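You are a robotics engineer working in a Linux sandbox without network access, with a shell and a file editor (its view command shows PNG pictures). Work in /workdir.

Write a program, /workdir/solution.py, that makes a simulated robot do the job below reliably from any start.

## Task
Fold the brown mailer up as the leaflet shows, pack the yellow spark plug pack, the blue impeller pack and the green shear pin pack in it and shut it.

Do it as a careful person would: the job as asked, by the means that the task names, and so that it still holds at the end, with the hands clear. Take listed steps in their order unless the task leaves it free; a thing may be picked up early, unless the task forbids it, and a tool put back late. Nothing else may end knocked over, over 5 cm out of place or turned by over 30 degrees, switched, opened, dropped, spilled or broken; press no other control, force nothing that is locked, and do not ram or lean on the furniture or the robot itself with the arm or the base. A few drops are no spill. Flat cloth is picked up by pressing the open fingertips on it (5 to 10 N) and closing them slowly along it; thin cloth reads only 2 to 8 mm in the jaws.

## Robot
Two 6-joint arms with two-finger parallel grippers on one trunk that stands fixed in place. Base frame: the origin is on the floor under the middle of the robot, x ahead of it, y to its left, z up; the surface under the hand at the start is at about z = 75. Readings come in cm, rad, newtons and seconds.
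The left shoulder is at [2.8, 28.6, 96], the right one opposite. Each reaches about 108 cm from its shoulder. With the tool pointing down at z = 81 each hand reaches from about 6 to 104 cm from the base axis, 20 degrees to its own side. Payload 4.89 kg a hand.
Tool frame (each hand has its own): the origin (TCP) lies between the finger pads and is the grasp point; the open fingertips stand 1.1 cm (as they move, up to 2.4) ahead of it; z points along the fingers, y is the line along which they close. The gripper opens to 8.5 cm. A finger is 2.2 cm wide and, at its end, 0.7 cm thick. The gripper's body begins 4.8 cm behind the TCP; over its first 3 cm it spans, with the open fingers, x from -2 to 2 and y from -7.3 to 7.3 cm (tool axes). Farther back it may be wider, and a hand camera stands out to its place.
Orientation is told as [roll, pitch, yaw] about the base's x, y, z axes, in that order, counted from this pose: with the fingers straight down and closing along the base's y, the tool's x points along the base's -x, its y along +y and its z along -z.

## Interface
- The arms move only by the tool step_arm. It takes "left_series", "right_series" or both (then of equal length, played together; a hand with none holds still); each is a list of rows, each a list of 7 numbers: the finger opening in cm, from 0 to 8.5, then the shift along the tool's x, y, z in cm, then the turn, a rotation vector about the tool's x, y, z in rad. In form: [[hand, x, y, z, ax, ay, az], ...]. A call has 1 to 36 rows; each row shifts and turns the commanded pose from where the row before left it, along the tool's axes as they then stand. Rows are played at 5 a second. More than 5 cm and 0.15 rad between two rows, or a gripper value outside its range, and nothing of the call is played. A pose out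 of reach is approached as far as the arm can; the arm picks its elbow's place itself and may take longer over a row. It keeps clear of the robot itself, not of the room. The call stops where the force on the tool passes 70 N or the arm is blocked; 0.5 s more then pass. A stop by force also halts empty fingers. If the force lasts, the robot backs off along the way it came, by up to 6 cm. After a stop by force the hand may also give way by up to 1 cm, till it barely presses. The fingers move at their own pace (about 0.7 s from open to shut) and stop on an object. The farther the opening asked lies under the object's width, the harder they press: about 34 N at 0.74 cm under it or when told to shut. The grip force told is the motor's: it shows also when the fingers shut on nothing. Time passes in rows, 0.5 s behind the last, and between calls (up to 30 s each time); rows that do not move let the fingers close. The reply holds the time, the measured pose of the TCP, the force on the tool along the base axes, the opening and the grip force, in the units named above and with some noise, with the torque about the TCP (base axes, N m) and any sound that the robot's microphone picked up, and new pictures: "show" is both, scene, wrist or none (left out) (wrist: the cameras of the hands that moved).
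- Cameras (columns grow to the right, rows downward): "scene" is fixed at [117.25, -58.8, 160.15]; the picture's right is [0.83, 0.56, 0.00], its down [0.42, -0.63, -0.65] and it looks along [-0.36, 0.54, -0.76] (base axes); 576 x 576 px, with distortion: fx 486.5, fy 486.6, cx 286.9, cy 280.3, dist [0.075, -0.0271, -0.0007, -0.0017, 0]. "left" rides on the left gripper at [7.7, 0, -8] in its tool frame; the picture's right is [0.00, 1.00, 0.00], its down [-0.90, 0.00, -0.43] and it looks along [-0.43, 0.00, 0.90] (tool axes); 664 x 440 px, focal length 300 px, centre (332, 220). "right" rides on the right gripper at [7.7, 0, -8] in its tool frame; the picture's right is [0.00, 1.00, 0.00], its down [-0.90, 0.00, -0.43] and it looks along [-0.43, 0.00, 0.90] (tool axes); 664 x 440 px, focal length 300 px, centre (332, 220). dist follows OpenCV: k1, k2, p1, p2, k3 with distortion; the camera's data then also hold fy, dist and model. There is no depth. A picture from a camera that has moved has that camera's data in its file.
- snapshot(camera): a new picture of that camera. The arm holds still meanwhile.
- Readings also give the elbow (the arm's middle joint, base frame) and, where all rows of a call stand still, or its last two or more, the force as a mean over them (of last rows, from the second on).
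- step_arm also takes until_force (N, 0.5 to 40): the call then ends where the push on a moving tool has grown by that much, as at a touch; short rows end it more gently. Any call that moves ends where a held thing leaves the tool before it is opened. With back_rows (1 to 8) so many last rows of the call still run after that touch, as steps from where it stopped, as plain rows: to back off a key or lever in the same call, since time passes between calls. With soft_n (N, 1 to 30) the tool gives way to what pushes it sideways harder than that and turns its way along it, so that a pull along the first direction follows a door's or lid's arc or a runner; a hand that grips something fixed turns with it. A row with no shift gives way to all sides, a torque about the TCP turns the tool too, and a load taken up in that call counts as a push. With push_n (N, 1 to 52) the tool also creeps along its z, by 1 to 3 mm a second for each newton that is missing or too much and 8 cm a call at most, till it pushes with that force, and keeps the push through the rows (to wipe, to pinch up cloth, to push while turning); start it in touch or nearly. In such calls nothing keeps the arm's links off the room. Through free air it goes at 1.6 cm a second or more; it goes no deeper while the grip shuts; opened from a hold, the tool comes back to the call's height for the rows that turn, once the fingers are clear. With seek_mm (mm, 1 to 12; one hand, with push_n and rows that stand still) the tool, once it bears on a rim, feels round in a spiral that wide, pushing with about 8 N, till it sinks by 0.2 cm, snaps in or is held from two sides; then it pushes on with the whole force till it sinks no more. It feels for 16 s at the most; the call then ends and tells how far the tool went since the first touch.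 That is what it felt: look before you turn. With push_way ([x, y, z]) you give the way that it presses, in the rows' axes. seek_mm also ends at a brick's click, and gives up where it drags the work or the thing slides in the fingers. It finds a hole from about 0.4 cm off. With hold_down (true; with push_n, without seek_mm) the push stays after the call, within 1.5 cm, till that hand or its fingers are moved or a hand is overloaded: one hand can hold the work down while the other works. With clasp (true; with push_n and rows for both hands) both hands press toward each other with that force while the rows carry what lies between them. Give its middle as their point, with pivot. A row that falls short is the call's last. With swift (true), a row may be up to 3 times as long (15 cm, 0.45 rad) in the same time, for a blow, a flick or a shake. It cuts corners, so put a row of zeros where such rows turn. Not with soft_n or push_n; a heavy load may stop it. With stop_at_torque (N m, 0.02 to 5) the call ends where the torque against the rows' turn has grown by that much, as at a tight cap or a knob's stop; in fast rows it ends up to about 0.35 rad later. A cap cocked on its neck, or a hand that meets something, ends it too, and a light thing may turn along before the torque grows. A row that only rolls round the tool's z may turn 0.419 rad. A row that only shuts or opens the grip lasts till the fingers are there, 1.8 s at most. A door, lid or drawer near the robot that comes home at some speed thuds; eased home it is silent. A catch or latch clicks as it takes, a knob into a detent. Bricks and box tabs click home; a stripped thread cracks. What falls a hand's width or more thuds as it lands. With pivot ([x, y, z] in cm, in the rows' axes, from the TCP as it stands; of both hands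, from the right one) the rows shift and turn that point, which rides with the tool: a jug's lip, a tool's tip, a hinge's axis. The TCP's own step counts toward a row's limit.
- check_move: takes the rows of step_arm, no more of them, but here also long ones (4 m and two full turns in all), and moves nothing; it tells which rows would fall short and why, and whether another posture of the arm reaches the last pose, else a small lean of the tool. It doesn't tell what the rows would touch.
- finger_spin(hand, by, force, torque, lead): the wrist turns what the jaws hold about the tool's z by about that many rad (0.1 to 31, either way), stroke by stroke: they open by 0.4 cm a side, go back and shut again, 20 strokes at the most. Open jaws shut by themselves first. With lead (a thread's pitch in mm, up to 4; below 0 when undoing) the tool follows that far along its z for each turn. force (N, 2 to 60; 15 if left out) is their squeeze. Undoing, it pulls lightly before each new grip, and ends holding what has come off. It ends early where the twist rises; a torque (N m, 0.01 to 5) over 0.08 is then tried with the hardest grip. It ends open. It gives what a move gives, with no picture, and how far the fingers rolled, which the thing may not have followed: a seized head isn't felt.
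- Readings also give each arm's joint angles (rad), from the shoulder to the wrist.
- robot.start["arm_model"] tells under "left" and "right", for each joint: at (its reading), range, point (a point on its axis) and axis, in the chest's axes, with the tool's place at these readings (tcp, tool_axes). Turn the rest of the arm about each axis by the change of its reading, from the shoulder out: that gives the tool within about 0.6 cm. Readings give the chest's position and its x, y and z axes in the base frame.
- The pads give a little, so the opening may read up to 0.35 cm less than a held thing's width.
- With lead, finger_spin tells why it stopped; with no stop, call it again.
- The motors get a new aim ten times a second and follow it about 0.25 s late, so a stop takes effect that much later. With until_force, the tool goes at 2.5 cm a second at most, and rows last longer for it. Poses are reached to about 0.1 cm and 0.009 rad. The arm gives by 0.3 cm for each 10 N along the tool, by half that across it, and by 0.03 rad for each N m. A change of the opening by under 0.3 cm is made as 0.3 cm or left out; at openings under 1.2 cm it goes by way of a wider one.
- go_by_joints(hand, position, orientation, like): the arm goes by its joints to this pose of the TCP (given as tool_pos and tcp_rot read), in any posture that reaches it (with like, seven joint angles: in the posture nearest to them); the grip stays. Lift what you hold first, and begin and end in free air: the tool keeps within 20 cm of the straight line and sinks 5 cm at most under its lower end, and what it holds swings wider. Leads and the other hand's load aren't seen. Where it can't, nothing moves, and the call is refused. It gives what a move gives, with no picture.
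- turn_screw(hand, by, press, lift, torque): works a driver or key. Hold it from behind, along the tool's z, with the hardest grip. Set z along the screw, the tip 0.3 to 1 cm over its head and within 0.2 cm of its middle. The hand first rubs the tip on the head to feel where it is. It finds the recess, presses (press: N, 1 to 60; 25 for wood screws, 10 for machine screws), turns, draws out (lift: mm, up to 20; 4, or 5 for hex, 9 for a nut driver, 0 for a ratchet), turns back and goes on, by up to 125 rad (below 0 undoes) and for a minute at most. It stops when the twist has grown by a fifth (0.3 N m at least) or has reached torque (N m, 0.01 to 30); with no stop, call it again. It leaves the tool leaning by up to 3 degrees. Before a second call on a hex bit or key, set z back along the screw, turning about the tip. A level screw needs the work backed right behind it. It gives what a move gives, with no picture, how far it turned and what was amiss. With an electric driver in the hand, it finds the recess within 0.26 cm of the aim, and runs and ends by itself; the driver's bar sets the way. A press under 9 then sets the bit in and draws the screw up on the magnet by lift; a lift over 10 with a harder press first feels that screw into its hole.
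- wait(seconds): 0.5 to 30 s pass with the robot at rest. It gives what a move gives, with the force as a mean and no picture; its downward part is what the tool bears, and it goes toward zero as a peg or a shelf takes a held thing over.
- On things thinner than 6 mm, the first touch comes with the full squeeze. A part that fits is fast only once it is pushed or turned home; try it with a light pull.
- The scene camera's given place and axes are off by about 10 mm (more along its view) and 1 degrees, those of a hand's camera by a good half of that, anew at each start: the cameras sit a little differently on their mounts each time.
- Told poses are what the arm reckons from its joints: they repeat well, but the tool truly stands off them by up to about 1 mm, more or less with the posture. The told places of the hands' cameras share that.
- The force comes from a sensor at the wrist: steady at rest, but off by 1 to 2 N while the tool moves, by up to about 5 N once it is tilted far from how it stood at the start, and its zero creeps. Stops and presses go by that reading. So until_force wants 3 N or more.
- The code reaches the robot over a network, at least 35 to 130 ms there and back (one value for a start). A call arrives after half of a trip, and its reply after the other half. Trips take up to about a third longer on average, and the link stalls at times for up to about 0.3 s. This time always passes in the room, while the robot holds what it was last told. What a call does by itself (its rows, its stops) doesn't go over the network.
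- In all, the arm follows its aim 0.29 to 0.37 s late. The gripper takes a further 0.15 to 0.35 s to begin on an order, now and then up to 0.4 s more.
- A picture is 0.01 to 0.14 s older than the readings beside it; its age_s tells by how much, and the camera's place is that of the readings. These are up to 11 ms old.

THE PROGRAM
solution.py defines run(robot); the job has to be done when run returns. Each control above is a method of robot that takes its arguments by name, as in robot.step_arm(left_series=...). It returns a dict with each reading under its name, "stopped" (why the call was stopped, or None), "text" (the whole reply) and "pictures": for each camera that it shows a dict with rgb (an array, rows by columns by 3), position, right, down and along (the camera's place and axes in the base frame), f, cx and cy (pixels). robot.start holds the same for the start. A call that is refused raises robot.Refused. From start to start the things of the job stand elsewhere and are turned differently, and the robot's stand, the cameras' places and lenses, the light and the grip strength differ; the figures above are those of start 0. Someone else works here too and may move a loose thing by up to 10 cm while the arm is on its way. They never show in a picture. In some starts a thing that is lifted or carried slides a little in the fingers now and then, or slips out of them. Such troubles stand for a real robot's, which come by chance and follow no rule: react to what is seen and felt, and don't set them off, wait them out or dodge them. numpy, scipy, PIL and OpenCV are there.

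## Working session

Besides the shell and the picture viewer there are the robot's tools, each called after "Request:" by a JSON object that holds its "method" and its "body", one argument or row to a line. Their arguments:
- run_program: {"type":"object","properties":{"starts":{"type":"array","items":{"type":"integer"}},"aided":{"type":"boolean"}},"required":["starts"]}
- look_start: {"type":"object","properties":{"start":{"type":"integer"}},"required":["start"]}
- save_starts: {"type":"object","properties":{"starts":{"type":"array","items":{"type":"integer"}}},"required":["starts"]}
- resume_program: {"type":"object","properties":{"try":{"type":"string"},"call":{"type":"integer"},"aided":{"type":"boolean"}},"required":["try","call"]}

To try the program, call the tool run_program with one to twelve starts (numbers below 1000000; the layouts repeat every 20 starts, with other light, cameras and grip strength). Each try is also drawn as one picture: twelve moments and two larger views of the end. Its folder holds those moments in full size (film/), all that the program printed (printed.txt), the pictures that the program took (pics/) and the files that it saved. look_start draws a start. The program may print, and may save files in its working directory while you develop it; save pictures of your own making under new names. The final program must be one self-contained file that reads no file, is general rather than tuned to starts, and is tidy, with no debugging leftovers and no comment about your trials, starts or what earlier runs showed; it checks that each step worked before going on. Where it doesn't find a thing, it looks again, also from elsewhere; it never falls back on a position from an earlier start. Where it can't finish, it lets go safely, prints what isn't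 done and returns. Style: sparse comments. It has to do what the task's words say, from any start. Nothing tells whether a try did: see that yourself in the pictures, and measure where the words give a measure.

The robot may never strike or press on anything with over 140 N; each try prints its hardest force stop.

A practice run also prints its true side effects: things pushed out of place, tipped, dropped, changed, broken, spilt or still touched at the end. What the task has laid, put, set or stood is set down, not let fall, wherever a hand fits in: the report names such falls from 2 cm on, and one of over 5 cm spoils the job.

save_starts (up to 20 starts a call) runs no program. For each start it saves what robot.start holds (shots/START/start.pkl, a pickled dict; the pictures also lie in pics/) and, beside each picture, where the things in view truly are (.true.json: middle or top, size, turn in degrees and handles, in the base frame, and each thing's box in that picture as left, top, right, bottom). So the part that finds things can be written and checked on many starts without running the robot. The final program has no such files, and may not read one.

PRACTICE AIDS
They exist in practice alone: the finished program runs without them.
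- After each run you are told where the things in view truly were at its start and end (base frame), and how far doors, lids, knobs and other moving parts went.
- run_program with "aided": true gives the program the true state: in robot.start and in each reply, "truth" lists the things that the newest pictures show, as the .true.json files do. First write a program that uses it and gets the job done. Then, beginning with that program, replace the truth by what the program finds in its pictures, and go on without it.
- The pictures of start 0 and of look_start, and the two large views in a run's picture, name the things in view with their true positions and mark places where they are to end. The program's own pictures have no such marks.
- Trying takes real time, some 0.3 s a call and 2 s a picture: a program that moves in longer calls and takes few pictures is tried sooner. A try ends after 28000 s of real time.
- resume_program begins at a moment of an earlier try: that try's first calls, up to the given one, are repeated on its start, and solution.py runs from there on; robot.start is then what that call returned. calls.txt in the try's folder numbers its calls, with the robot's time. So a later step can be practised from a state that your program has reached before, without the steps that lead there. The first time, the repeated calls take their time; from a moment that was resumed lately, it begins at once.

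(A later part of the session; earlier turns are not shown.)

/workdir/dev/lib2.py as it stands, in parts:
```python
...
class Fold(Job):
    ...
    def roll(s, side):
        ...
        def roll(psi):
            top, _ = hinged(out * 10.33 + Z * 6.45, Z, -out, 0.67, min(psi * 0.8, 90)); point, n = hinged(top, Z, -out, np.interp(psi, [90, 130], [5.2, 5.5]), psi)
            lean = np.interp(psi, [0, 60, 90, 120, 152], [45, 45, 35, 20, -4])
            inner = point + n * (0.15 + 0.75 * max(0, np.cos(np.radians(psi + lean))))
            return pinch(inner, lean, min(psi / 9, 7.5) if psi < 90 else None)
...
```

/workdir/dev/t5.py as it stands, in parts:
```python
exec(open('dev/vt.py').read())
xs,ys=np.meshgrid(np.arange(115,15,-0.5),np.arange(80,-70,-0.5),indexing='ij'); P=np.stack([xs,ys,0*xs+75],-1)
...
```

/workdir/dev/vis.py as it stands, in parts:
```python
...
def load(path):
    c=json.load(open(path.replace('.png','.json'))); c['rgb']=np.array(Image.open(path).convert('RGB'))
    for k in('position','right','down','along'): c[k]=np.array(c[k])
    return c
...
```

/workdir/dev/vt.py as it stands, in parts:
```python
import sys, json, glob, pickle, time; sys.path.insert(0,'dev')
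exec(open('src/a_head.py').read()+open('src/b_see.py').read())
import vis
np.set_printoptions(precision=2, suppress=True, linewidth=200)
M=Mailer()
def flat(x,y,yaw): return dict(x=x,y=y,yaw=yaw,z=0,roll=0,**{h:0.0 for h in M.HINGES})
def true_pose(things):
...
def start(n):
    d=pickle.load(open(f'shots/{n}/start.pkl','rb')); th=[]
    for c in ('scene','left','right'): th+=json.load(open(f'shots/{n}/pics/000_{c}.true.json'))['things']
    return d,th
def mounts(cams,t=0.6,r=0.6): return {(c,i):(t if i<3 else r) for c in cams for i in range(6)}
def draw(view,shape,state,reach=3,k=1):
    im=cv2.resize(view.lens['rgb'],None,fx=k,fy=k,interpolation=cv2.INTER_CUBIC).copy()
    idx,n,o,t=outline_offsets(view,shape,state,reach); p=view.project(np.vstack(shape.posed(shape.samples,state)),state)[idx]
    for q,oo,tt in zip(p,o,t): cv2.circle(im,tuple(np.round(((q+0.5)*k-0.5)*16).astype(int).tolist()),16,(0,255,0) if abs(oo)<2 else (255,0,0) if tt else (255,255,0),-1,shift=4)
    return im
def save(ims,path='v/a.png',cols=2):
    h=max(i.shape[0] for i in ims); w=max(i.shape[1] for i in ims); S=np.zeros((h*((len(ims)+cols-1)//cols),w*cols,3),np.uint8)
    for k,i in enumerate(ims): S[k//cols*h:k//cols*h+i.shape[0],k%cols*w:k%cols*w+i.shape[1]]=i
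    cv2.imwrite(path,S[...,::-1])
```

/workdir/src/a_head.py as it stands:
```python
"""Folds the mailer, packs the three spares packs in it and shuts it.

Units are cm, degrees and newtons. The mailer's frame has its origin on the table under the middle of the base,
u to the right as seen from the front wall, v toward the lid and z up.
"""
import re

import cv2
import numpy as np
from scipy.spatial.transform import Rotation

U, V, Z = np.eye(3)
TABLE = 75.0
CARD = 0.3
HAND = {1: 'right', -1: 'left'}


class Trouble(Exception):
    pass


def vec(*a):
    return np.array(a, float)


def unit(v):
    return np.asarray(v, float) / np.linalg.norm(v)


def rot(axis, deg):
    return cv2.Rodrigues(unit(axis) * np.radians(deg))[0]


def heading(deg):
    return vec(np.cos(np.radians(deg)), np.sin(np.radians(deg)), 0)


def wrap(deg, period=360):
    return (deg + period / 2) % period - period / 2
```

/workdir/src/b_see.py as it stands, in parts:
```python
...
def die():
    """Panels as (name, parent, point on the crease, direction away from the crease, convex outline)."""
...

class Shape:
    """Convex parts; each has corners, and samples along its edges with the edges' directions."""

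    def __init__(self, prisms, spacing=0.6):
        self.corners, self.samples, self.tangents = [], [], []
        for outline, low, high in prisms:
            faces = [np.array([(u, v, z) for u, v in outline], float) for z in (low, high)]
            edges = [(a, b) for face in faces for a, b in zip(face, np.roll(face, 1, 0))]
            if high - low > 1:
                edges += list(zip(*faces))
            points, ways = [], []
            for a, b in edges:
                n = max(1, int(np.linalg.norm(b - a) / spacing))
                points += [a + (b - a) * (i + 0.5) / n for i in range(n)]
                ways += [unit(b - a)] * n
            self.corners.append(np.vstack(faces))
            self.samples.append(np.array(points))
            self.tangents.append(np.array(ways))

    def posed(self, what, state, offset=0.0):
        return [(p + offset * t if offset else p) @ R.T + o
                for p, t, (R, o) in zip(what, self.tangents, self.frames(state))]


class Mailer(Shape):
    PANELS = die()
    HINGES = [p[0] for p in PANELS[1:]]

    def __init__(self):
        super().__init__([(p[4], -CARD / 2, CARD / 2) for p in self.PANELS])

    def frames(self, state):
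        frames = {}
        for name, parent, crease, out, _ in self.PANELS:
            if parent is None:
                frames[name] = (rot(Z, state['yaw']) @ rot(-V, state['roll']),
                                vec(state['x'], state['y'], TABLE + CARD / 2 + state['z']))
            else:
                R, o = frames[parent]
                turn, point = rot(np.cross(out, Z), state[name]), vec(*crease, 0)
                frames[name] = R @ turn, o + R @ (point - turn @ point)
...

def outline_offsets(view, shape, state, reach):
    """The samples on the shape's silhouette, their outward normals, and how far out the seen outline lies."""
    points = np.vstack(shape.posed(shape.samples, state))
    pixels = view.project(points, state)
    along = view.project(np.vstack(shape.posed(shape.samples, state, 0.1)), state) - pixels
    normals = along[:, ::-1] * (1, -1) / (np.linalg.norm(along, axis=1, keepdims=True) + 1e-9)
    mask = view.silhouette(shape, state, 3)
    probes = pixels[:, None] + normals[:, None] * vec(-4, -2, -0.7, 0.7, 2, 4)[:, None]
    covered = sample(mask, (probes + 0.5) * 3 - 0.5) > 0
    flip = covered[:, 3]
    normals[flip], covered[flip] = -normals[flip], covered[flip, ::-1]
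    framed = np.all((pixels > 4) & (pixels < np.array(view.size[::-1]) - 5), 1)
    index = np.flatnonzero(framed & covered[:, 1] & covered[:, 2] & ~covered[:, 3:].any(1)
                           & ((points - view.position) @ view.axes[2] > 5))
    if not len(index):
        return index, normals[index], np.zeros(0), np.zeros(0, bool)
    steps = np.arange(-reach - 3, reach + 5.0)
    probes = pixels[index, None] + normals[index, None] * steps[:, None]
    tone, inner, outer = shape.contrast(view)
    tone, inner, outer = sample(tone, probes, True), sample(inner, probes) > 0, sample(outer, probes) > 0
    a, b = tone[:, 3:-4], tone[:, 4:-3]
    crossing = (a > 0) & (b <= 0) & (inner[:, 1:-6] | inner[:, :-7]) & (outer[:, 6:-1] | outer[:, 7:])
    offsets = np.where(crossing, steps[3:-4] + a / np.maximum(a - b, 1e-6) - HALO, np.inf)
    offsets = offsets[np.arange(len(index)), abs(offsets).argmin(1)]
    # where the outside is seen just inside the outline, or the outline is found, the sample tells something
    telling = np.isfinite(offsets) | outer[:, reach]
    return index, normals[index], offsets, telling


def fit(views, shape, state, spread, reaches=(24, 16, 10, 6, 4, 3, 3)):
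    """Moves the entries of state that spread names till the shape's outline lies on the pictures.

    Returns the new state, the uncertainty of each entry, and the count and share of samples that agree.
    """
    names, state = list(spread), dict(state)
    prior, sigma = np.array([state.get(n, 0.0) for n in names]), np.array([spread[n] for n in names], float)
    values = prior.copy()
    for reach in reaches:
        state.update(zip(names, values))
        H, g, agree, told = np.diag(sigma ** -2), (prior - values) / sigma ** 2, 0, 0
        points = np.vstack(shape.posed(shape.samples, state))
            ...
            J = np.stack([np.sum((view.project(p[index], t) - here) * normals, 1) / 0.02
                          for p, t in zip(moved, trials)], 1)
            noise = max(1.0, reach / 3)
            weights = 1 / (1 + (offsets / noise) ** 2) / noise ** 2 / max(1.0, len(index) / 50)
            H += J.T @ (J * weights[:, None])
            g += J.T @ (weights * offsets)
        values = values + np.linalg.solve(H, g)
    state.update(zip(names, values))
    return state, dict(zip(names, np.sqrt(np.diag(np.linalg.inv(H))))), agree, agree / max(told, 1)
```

View /workdir/v/packs.png

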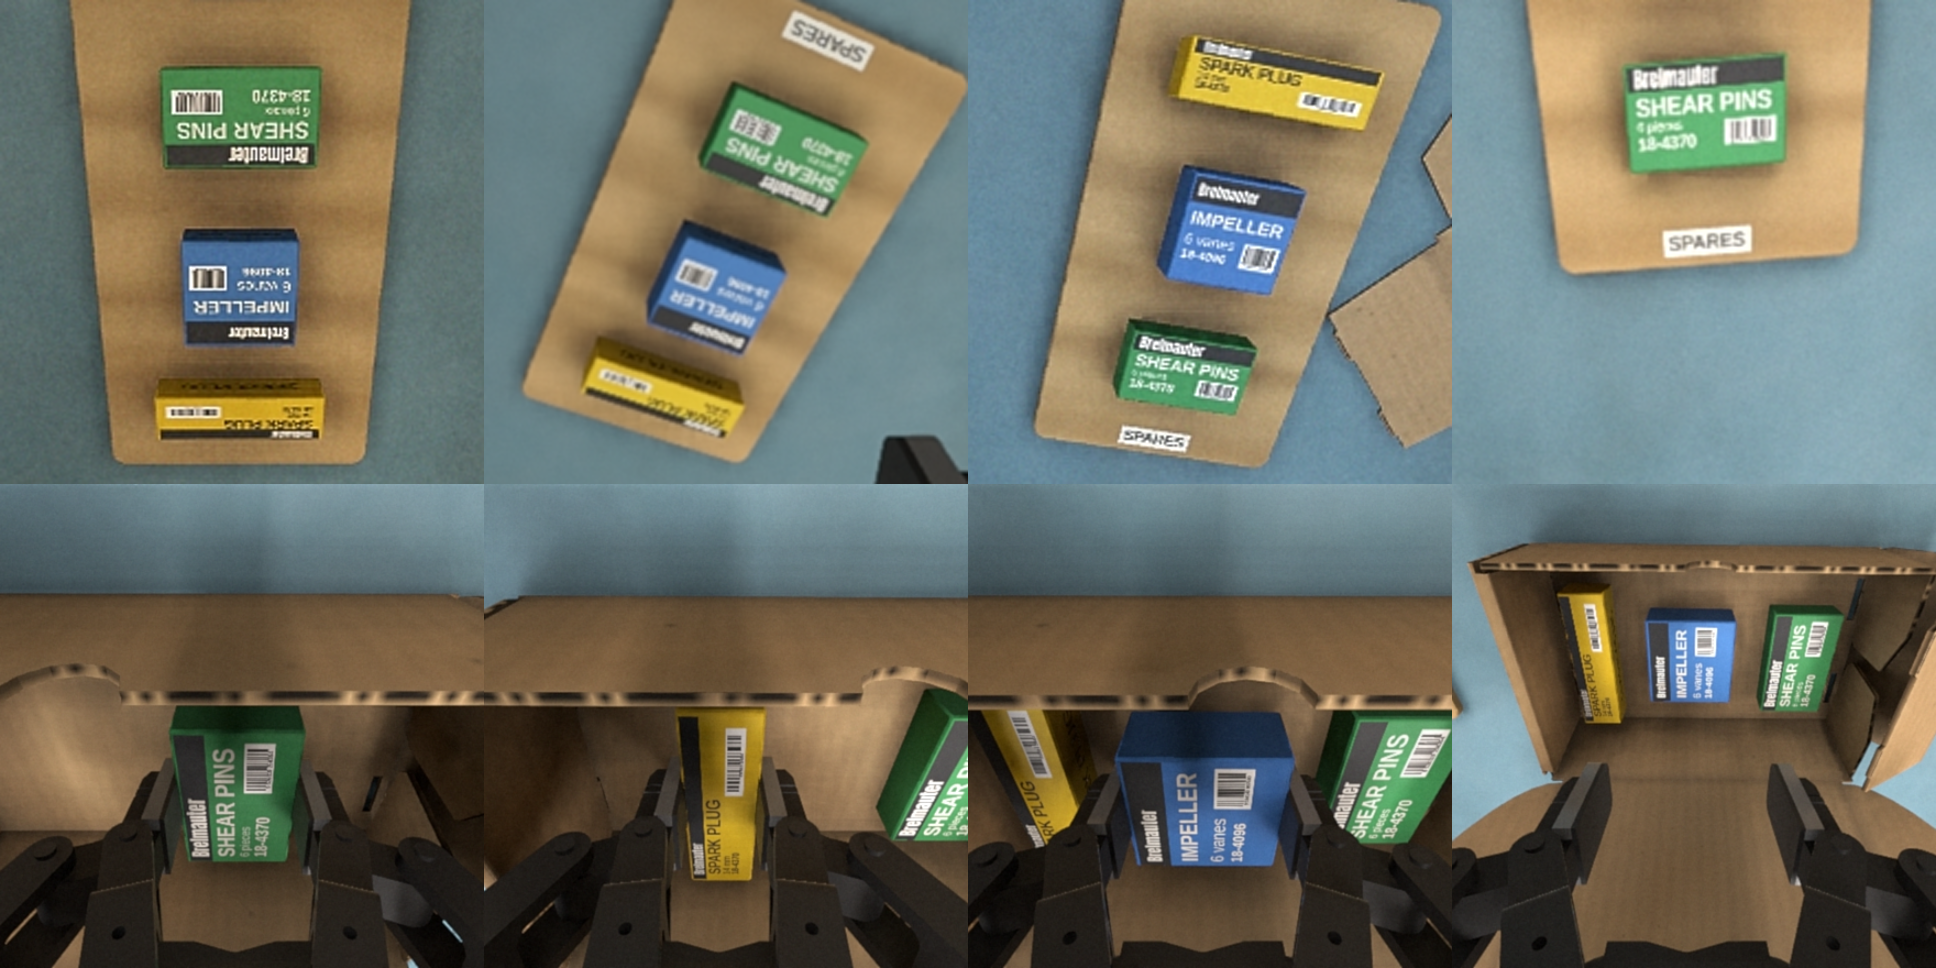

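View /workdir/v/a.png

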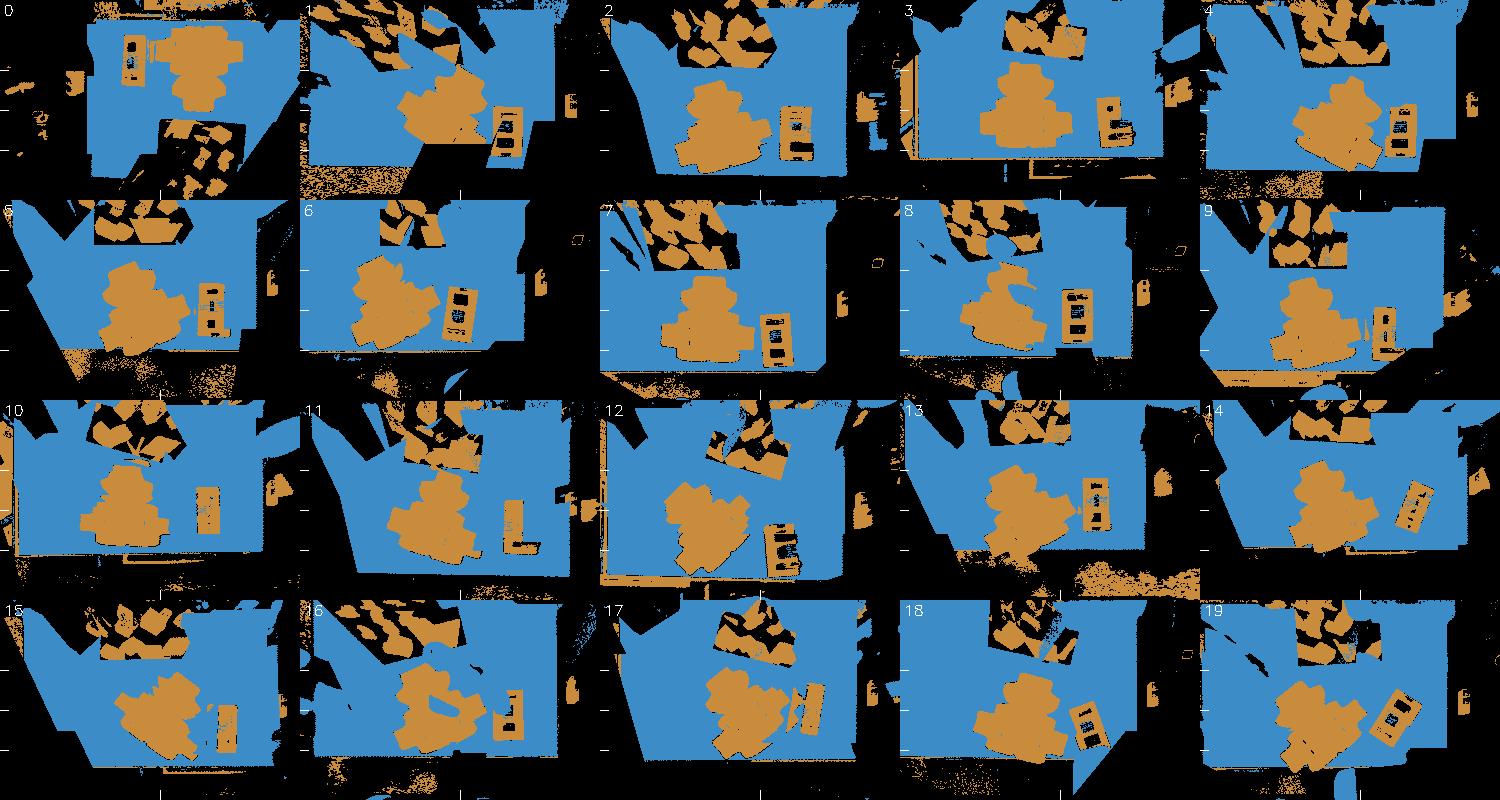

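```bash
cd /workdir
python3 - <<'E'
s=open('src/b_see.py').read()
a=s.index('class Shape:'); b=s.index('def outline_offsets'); c=s.index('def fit(')
new='''class Shape:
    """Convex prisms; each has corners, points on its top, and samples along its edges with the edges' directions."""

    def __init__(self, prisms, spacing, coarse):
        self.corners, self.inner, self.samples, self.tangents = [], [], [], []
        for outline, low, high in prisms:
            faces = [np.array([(u, v, z) for u, v in outline], float) for z in (low, high)]
            edges = [(a, b) for face in faces for a, b in zip(face, np.roll(face, 1, 0))]
            if high - low > 1:
                edges += list(zip(*faces))
            points, ways = [], []
            for a, b in edges:
                n = max(1, int(np.linalg.norm(b - a) / spacing))
                points += [a + (b - a) * (i + 0.5) / n for i in range(n)]
                ways += [unit(b - a)] * n
            us, vs = (np.linspace(a, b, 2 * int((b - a) / coarse) + 3)[1::2]
                      for a, b in zip(np.min(outline, 0), np.max(outline, 0)))
            self.inner.append(np.array([(u, v, high) for u in us for v in vs
                                        if cv2.pointPolygonTest(np.float32(outline), (u, v), False) > 0]))
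            self.corners.append(np.vstack(faces))
            self.samples.append(np.array(points))
            self.tangents.append(np.array(ways))

    def posed(self, parts, state):
        return [points @ R.T + origin for points, (R, origin) in zip(parts, self.frames(state))]


class Mailer(Shape):
    PANELS = die()
    HINGES = [panel[0] for panel in PANELS[1:]]

    def __init__(self):
        super().__init__([(panel[4], -CARD / 2, CARD / 2) for panel in self.PANELS], 0.6, 3.5)

    def frames(self, state):
        frames = {}
        for name, parent, crease, out, _ in self.PANELS:
            if parent is None:
                frames[name] = (rot(Z, state['yaw']) @ rot(-V, state['roll']),
                                vec(state['x'], state['y'], TABLE + CARD / 2 + state['z']))
            else:
                R, origin = frames[parent]
                turn, point = rot((out[1], -out[0], 0), state[name]), vec(*crease, 0)
                frames[name] = R @ turn, origin + R @ (point - turn @ point)
        return list(frames.values())

    @staticmethod
    def contrast(view):
        return view.red - view.blue - 0.12, view.card, view.table, view.card - np.float32(2) * view.table


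class Pack(Shape):
    def __init__(self, name, length, width, height, colour):
        self.name, self.length, self.width, self.height, self.colour = name, length, width, height, colour
        outline = [(a * length / 2, b * width / 2) for a, b in ((1, 1), (-1, 1), (-1, -1), (1, -1))]
        super().__init__([(outline, 0, height)], 0.4, 0.9)

    @staticmethod
    def frames(state):
        return [(rot(Z, state['yaw']), vec(state['x'], state['y'], TABLE + state['z']))]

    def contrast(self, view):
        coloured = morph(self.colour(view.red, view.blue) & (view.light > 22), cv2.MORPH_OPEN, 2)
        body = morph(coloured, cv2.MORPH_CLOSE, 11)
        ground = morph(view.card | view.table, cv2.MORPH_OPEN, 3) & ~body
        tone = cv2.GaussianBlur(0.5 - ground.astype(np.float32), (0, 0), 1.0)
        return tone, morph(body, cv2.MORPH_DILATE, 25) & ~ground, ground, body - np.float32(1) * ground


MAILER = Mailer()
GREEN = Pack('green shear pin pack', 7.0, 4.2, 2.0, lambda red, blue: (red < -0.3) & (blue < -0.15))
YELLOW = Pack('yellow spark plug pack', 9.0, 2.6, 2.4, lambda red, blue: (red > 0) & (blue < -0.65 - 1.5 * red))
BLUE = Pack('blue impeller pack', 5.6, 5.4, 2.6, lambda red, blue: (red < -0.35) & (blue > 0.3))


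# ---------------------------------------------------------------- pictures

HALO = 0.6  # pixels by which blur widens a bright outline


def morph(mask, operation, size):
    return cv2.morphologyEx(mask.view(np.uint8), operation, np.ones((size, size), np.uint8)) > 0


def sample(image, pixels, smooth=False):
    if image.dtype == bool:
        image = image.view(np.uint8)
    pixels = pixels.astype(np.float32).reshape(len(pixels), -1, 2)
    return cv2.remap(image, pixels, None, cv2.INTER_LINEAR if smooth else cv2.INTER_NEAREST)


class View:
    """A picture, its colours balanced on the table top and sorted into card and table.

    mount corrects the camera's told place and axes; a state may add to it under the keys (camera, 0..5).
    """

    def __init__(self, camera, picture, mount):
        self.camera, self.lens, self.mount, self.contrasts = camera, picture, mount, {}
        self.axes = np.array([picture['right'], picture['down'], picture['along']], float)
        self.position = np.array(picture['position'], float)
        rgb = cv2.GaussianBlur(picture['rgb'].astype(np.float32), (0, 0), 0.7) + 3
        self.size = rgb.shape[:2]
        red, blue = np.log(rgb[..., 0] / rgb[..., 1]), np.log(rgb[..., 2] / rgb[..., 1])
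        top = (abs(red + 0.25) < 0.16) & (abs(blue - 0.05) < 0.14) & (rgb[..., 1] > 70)
        if top.mean() > 0.02:
            rgb *= np.exp([-0.22 - np.median(red[top]), 0, 0.06 - np.median(blue[top])]).astype(np.float32)
        self.red, self.blue = np.log(rgb[..., 0] / rgb[..., 1]), np.log(rgb[..., 2] / rgb[..., 1])
        self.light = rgb[..., 1]
        self.table = (abs(self.red + 0.24) < 0.17) & (abs(self.blue - 0.07) < 0.15) & (self.light > 25)
        self.card = ((self.red > 0.1) & (self.red < 0.75) & (self.blue < -0.15) & (self.blue > -0.5 - 1.2 * self.red)
                     & (rgb[..., 0] - rgb[..., 2] > 16))

    def contrast(self, shape):
        """Images of: a tone that is positive on the shape, its inside, its background, and the likeness to it."""
        if shape not in self.contrasts:
            self.contrasts[shape] = shape.contrast(self)
        return self.contrasts[shape]

    def project(self, points, state):
        mount, lens = self.mount + [state.get((self.camera, i), 0.0) for i in range(6)], self.lens
        p = (points - self.position) @ (Rotation.from_rotvec(np.radians(mount[3:])).as_matrix() @ self.axes).T
        p += mount[:3]
        depth = np.maximum(p[..., 2], 1.0)
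        x, y = p[..., 0] / depth, p[..., 1] / depth
        if lens.get('dist') is not None:
            k1, k2, p1, p2, k3 = lens['dist']
            r2 = np.minimum(x * x + y * y, 1.0)
            radial = 1 + r2 * (k1 + r2 * (k2 + r2 * k3))
            x, y = (x * radial + 2 * p1 * x * y + p2 * (r2 + 2 * x * x),
                    y * radial + p1 * (r2 + 2 * y * y) + 2 * p2 * x * y)
        return np.stack([lens['cx'] + lens['f'] * x, lens['cy'] + lens.get('fy', lens['f']) * y], -1) - 0.5

    def silhouette(self, shape, state, scale=1):
        mask = np.zeros((self.size[0] * scale, self.size[1] * scale), np.uint8)
        for corners in shape.posed(shape.corners, state):
            pixels = np.clip((self.project(corners, state) + 0.5) * scale - 0.5, -4000, 4000)
            cv2.fillConvexPoly(mask, cv2.convexHull(np.round(pixels * 16).astype(np.int32)), 1, shift=4)
        return mask


'''
mid=s[b:c].replace("np.vstack(shape.posed(shape.samples, state, 0.1))","np.vstack(shape.posed(ahead, state))").replace("    along = view.project(","    ahead = [p + 0.1 * t for p, t in zip(shape.samples, shape.tangents)]\n    along = view.project(").replace("tone, inner, outer = shape.contrast(view)","tone, inner, outer, _ = view.contrast(shape)")
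fit=s[c:].replace("Returns the new state, the uncertainty of each entry, and the count and share of samples that agree.","Returns the new state, and the count and share of outline samples that agree with it.").replace("    return state, dict(zip(names, np.sqrt(np.diag(np.linalg.inv(H))))), agree, agree / max(told, 1)","    return state, agree, agree / max(told, 1)")
tail='''

def search(views, shape, state, reach, step, yaws):
    """For each yaw the place within reach that lays the shape best on its colour; the best of them first."""
    local = np.vstack(shape.posed(shape.inner, {**state, 'x': 0, 'y': 0, 'yaw': 0}))
    shifts = np.arange(-reach, reach + step / 2, step)
    places = np.array([(state['x'] + a, state['y'] + b, 0) for a in shifts for b in shifts])
    found = []
    for yaw in yaws:
        points = places[:, None] + local @ rot(Z, yaw).T
        scores = sum(sample(view.contrast(shape)[3], view.project(points, state)).mean(1) for view in views)
        x, y, _ = places[scores >= scores.max() - 0.02].mean(0) if reach < 6 else places[scores.argmax()]
        found.append((scores.max(), {**state, 'x': x, 'y': y, 'yaw': yaw}))
    return [state for _, state in sorted(found, key=lambda entry: -entry[0])]


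def find(views, shape, state, reach, step, yaws, spread):
    """Searches coarsely, then finely, and fits; returns the best result of fit."""
    results = []
    for rough in search(views, shape, state, reach, step, yaws)[:4]:
        close = search(views, shape, rough, 1.5 * step, step / 4, rough['yaw'] + np.arange(-6, 7, 3))[0]
        results.append(fit(views, shape, close, spread))
    return max(results, key=lambda result: result[1] * result[2])


def choose(views, state, options):
    """The mailer's state with that option whose silhouette covers most card and least table.

    What the pictures cannot tell apart is settled by the nearness to the given state.
    """
    def score(option):
        trial = {**state, **option}
        covered = sum(int(np.sum(view.card[mask])) - int(np.sum(view.table[mask]))
                      for view in views for mask in [view.silhouette(MAILER, trial) > 0])
        return covered - 2 * sum(abs(value - state[name]) for name, value in option.items())

    return {**state, **max(options, key=score)}
'''
open('src/b_see.py','w').write(s[:a]+new+mid+fit+tail)
t=open('dev/vt.py').read()
t=t.replace("M=Mailer()","M=MAILER; Z6=np.zeros(6)")
open('dev/vt.py','w').write(t)
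E
cat > dev/t6.py <<'E'
exec(open('dev/vt.py').read())
ims=[]
for n in range(20):
    d,th=start(n); s=true_pose(th); t=time.time()
    vs=[View(c,d['pictures'][c],Z6) for c in ('scene','left','right')]
    sp={**dict(x=3,y=3,yaw=8),**mounts(['left','right']),**mounts(['scene'],1.2,1)}
    f,a,sh=find(vs,M,flat(65,0,0),54,3,np.arange(-180,180,10),sp)
    print(n,np.array([f[k]-s[k] for k in('x','y','yaw')]),a,round(sh,2),round(time.time()-t,1),end=' | ')
    for v in vs: v.mount=np.array([f[(v.camera,i)] for i in range(6)])
    T={t['name']:t for t in th}; t=time.time()
    for P in (GREEN,YELLOW,BLUE):
        g,a,sh=find(vs[1:],P,dict(x=f['x'],y=f['y'],z=0.9,yaw=0),54,1.5,np.arange(0,180,30),dict(x=1,y=1,yaw=15,z=0.2))
        q=T[P.name]; print(P.name[0],np.array([g['x']-q['centre'][0],g['y']-q['centre'][1],wrap(g['yaw']-q['yaw'],180)]).round(1),a,round(sh,2),end=' ')
    print(round(time.time()-t,1))
E
python3 dev/t6.py
```

```text
0 [ 0.36 -0.33 -0.13] 970 0.99 1.4 | g [ 0.4 -0.3  0.8] 120 1.0 y [ 0.5 -0.3 -1.6] 88 0.9 b [ 0.4 -0.3  0.8] 109 0.96 0.5
1 [-0.07  0.17 -0.15] 453 0.94 1.1 | g [-43.7 -20.4  85. ] 0 0.0 y [0.  0.1 0.4] 75 0.93 b [-51.7 -20.2  85. ] 0 0.0 0.3
2 [ 0.13 -0.1   0.17] 618 0.99 1.0 | g [ 0.2  0.1 -0.3] 34 1.0 y [-0.1  0.1 -6.8] 31 0.47 b [  0.1   0.2 -90. ] 77 0.97 0.4
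3 [ 0.11 -0.2  -0.13] 694 0.99 1.0 | g [-0.1  0.  -0.8] 101 1.0 y [-46.  -11.8  80. ] 0 0.0 b [-52.9 -12.3  80. ] 0 0.0 0.3
4 [-0.01  0.3  -0.3 ] 670 0.95 1.0 | g [-50.9 -21.5  84. ] 0 0.0 y [-0.4  0.1 -3.6] 48 0.63 b [-0.3  0.3 -0.5] 55 1.0 0.3
5 [0.13 0.16 0.18] 634 0.98 1.0 | g [0.2 0.2 0.1] 84 0.99 y [0.3 0.2 1.4] 83 0.64 b [ 0.2  0.2 89.8] 116 0.99 0.4
6 [ 0.16  0.23 -0.12] 613 0.97 1.0 | g [0.2 0.3 0.3] 64 1.0 y [0.1 0.5 1.2] 51 0.77 b [ 0.1  0.3 -0.3] 59 0.98 0.4
7 [-0.26 -0.06  0.46] 720 0.99 1.1 | g [-0.1  0.1  0.1] 26 0.96 y [0.  0.1 0.2] 40 0.57 b [-0.1  0.2 89.3] 56 1.0 0.4
8 [ 0.54  0.14 -0.05] 651 0.97 1.0 | g [0.4 0.4 0.2] 80 1.0 y [0.5 0.3 1.5] 51 0.73 b [ 0.5  0.3 -0.4] 66 0.99 0.4
9 [0.08 0.34 0.22] 607 0.99 1.1 | g [0.1 0.5 0.4] 65 1.0 y [-47.9 -20.5  86. ] 0 0.0 b [0.1 0.5 0.1] 36 1.0 0.4
10 [ 0.15 -0.16 -0.05] 578 0.99 1.1 | g [ 0.1 -0.  -0.6] 84 0.99 y [ 0.4  0.2 -1. ] 45 0.75 b [ 0.1  0.  -0.3] 65 1.0 0.4
11 [ 0.09 -0.01  0.01] 627 0.98 1.1 | g [-0.  -0.1 -0.8] 116 1.0 y [-0.1  0.  -0.7] 49 1.0 b [ 0.  -0.1  0.1] 75 1.0 0.4
12 [-0.04 -0.35 -0.33] 565 0.89 1.0 | g [0.2 0.1 0.3] 69 0.97 y [-38.7 -20.1  79. ] 0 0.0 b [-45.7 -20.7  79. ] 0 0.0 0.3
13 [0.21 0.03 0.53] 630 0.99 1.0 | g [0.4 0.2 0.5] 47 1.0 y [0.5 0.2 1.6] 65 0.59 b [0.4 0.2 0.3] 86 1.0 0.4
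14 [ 0.17 -0.63  0.04] 659 0.99 1.0 | g [ 0.1 -0.5 -0.1] 66 1.0 y [ 0.6 -0.6 -0.6] 47 0.69 b [ 0.3 -0.6 88.7] 60 1.0 0.3
15 [ 0.19  0.03 -0.21] 700 0.99 1.0 | g [ 0.1  0.1 -0.2] 85 1.0 y [0.3 0.1 0.2] 44 0.62 b [ 0.1  0.1 88.4] 60 1.0 0.4
16 [ 0.41 -0.1   0.43] 542 0.95 1.0 | g [ 0.5  0.  -0.6] 70 1.0 y [ 0.7 -0.   1.5] 74 0.68 b [ 0.6  0.  -1.7] 81 1.0 0.4
17 [ 0.55 -0.49  0.51] 698 0.99 1.0 | g [ 0.6 -0.3 -0.3] 64 1.0 y [ 0.6 -0.2 -0. ] 72 0.84 b [ 0.5 -0.4  0.2] 49 1.0 0.4
18 [ 0.3  -0.29 -0.19] 665 0.98 1.0 | g [-49.8 -17.7  63. ] 0 0.0 y [ 0.1 -0.4 -3.7] 55 0.65 b [ 0.2 -0.2 -0.6] 29 0.97 0.3
19 [ 0.19 -0.48  0.6 ] 611 0.99 0.9 | g [ 0.5 -0.3 -0. ] 64 1.0 y [ 0.4 -0.2  1.4] 49 0.74 b [ 0.4 -0.3  0.1] 66 1.0 0.3
```

```bash
cd /workdir && ls runs/043_start3/pics | grep png | sed -n '25,80p' | tr '\n' ' '; cat > dev/t7.py <<'E'
exec(open('dev/vt.py').read())
ims=[]
def show(v,P,g,k=4,r=50):
    tone,inner,ground,like=v.contrast(P); c=v.project(vec(g['x'],g['y'],76.5+g['z'])[None],{})[0].astype(int)
    x0=int(np.clip(c[0]-r,0,664-2*r)); y0=int(np.clip(c[1]-r,0,440-2*r))
    a=draw(v,P,g,3,k)[y0*k:(y0+2*r)*k,x0*k:(x0+2*r)*k]
    m=np.zeros(v.size+(3,),np.uint8); m[ground]=(90,60,30); m[inner]=(0,0,160); m[like>0.5]=(255,255,0)
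    ims.append(cv2.resize(a,(360,360))); ims.append(cv2.resize(m[y0:y0+2*r,x0:x0+2*r],(360,360),interpolation=0))
for n in (2,7,13,15):
    d,th=start(n); v=View('right',d['pictures']['right'],Z6); q={t['name']:t for t in th}[YELLOW.name]
    g,a,sh=find([v],YELLOW,dict(x=q['centre'][0],y=q['centre'][1],z=0.9,yaw=0),10,1.5,np.arange(0,180,30),dict(x=1,y=1,yaw=15,z=0.2)); show(v,YELLOW,g)
for f,P,y in (('133',GREEN,7.1),('142',YELLOW,0.4),('150',BLUE,3.2),('155',YELLOW,-3)):
    try: v=View('right',vis.load(f'runs/043_start3/pics/{f}_right.png'),Z6)
    except Exception as e: print(e); continue
    g,a,sh=find([v],P,dict(x=60,y=y,z=0.3 if f=='155' else 1.4,yaw=0),4,1.5,[0],dict(x=1,y=1,yaw=15,z=0.5)); print(g,a,sh); show(v,P,g,2,130)
save(ims,cols=4)
E
python3 dev/t7.py
```

```text
092_left.png 094_left.png 095_left.png 096_left.png 097_left.png 098_left.png 100_left.png 102_left.png 111_right.png 114_right.png 116_right.png 117_right.png 118_right.png 119_right.png 120_right.png 123_right.png 130_left.png 134_right.png 139_right.png 143_right.png 148_right.png 151_right.png 155_right.png 159_left.png 159_right.png 159_scene.png 160_left.png 160_right.png 160_scene.png 161_left.png 161_right.png 161_scene.png 164_left.png 164_right.png 164_scene.png 165_left.png 165_right.png 165_scene.png 166_right.png 166_scene.png 168_right.png 168_scene.png 171_right.png 171_scene.png 172_right.png 172_scene.png 173_right.png 173_scene.png 174_right.png 174_scene.png 176_right.png 176_scene.png 178_right.png [Errno 2] No such file or directory: 'runs/043_start3/pics/133_right.json'
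[Errno 2] No such file or directory: 'runs/043_start3/pics/142_right.json'
[Errno 2] No such file or directory: 'runs/043_start3/pics/150_right.json'
{'x': np.float64(60.36271178449845), 'y': np.float64(-3.244881752477673), 'z': np.float64(-0.6156939324845387), 'yaw': np.float64(0.028011246140628138)} 42 0.6885245901639344
```

View /workdir/v/a.png

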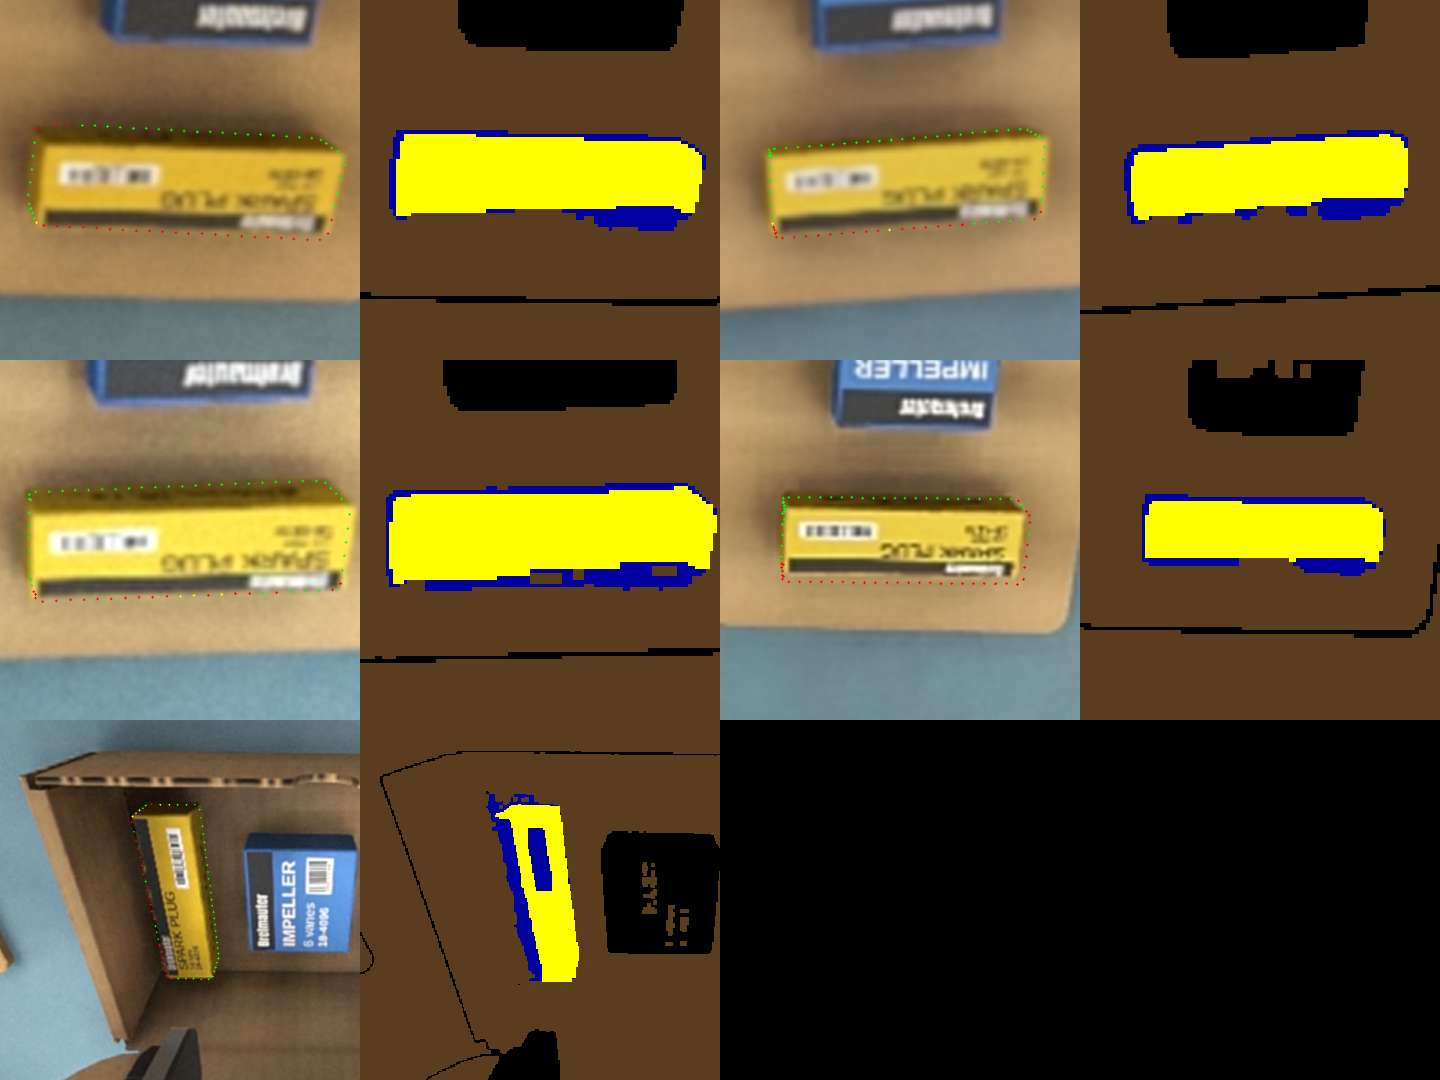

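```bash
cd /workdir && python3 - <<'E'
s=open('src/b_see.py').read()
s=s.replace("""        ground = morph(view.card | view.table, cv2.MORPH_OPEN, 3) & ~body
""","""        band = view.light < 0.62 * cv2.morphologyEx(view.light, cv2.MORPH_CLOSE, np.ones((13, 13), np.uint8))
        ground = morph((view.card | view.table) & ~band, cv2.MORPH_OPEN, 3) & ~body
""")
open('src/b_see.py','w').write(s)
E
sed -i "s/'133'/'134'/; s/'142'/'143'/; s/'150'/'151'/; s/z=0.5))/z=0.2))/" dev/t7.py; python3 dev/t7.py; python3 dev/t6.py | cut -d'|' -f2
```

```text
{'x': np.float64(59.80794160995979), 'y': np.float64(7.0271621606200725), 'z': np.float64(0.9378062261989552), 'yaw': np.float64(0.09771360112851682)} 26 0.5777777777777777
{'x': np.float64(60.207099631902786), 'y': np.float64(0.5100297772209217), 'z': np.float64(0.5642716766779396), 'yaw': np.float64(0.9694906256957518)} 29 0.5272727272727272
{'x': np.float64(59.80243917822348), 'y': np.float64(3.1356788918209695), 'z': np.float64(0.7227525693643801), 'yaw': np.float64(-0.17161885561114096)} 39 0.9512195121951219
{'x': np.float64(60.12357803387703), 'y': np.float64(-3.1284217181672718), 'z': np.float64(0.03223001046058321), 'yaw': np.float64(-0.3837329584968311)} 46 0.7540983606557377
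 g [ 0.4 -0.3  0.8] 120 1.0 y [ 0.5 -0.3 -1.6] 89 0.91 b [  0.5  -0.3 -87.4] 107 0.96 0.5
 g [-43.7 -20.4  85. ] 0 0.0 y [0.  0.1 0.4] 75 0.94 b [-51.7 -20.2  85. ] 0 0.0 0.4
 g [ 0.2  0.1 -0.3] 34 1.0 y [ 0.2  0.2 -1.3] 50 0.76 b [  0.1   0.2 -90. ] 77 0.97 0.4
 g [-0.1  0.  -0.8] 101 1.0 y [-46.  -11.8  80. ] 0 0.0 b [-52.9 -12.3  80. ] 0 0.0 0.3
 g [-50.9 -21.5  84. ] 0 0.0 y [-0.4  0.1 -2.5] 59 0.79 b [-0.3  0.3 -0.5] 55 1.0 0.3
 g [0.2 0.2 0.1] 84 0.99 y [0.2 0.2 0.2] 101 0.76 b [ 0.2  0.2 89.8] 116 0.99 0.3
 g [0.2 0.3 0.3] 64 1.0 y [0.1 0.5 0.9] 63 0.94 b [ 0.1  0.3 -0.2] 59 0.98 0.3
 g [-0.1  0.1  0.1] 26 0.96 y [-0.1  0.1 -0.8] 43 0.62 b [-0.1  0.2 89.3] 56 1.0 0.3
 g [0.4 0.4 0.2] 80 1.0 y [ 0.5  0.3 -1.1] 63 0.91 b [ 0.5  0.3 -0.4] 67 0.99 0.3
 g [0.1 0.5 0.4] 65 1.0 y [-47.9 -20.5  86. ] 0 0.0 b [0.1 0.5 0.1] 36 1.0 0.3
 g [ 0.1 -0.  -0.6] 84 0.99 y [ 0.3  0.2 -1.2] 61 0.92 b [ 0.1  0.  -0.3] 65 1.0 0.3
 g [-0.  -0.1 -0.8] 116 1.0 y [-0.1  0.  -0.7] 49 1.0 b [ 0.  -0.1  0.1] 75 1.0 0.3
 g [0.2 0.1 0.3] 69 0.97 y [-38.7 -20.1  79. ] 0 0.0 b [-45.7 -20.7  79. ] 0 0.0 0.3
 g [0.4 0.2 0.5] 47 1.0 y [0.4 0.2 2. ] 68 0.62 b [0.4 0.2 0.3] 86 1.0 0.3
 g [ 0.1 -0.5 -0.1] 66 1.0 y [ 0.6 -0.6 -0.9] 63 0.93 b [ 0.3 -0.6 88.8] 60 1.0 0.3
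 g [ 0.1  0.1 -0.2] 85 1.0 y [0.1 0.1 0.1] 64 0.9 b [ 0.1  0.1 88.4] 60 1.0 0.3
 g [ 0.5  0.  -0.6] 70 1.0 y [ 0.6 -0.   1. ] 91 0.82 b [ 0.6  0.  -1.8] 82 1.0 0.4
 g [ 0.6 -0.3 -0.3] 64 1.0 y [ 0.6 -0.2 -0.2] 84 0.95 b [ 0.5 -0.4  0.2] 49 1.0 0.3
 g [-49.8 -17.7  63. ] 0 0.0 y [ 0.2 -0.4 -2.8] 61 0.71 b [ 0.2 -0.2 -0.6] 29 0.97 0.4
 g [ 0.5 -0.3 -0. ] 64 1.0 y [ 0.4 -0.2  1.2] 61 0.94 b [ 0.4 -0.3  0.1] 66 1.0 0.4
```

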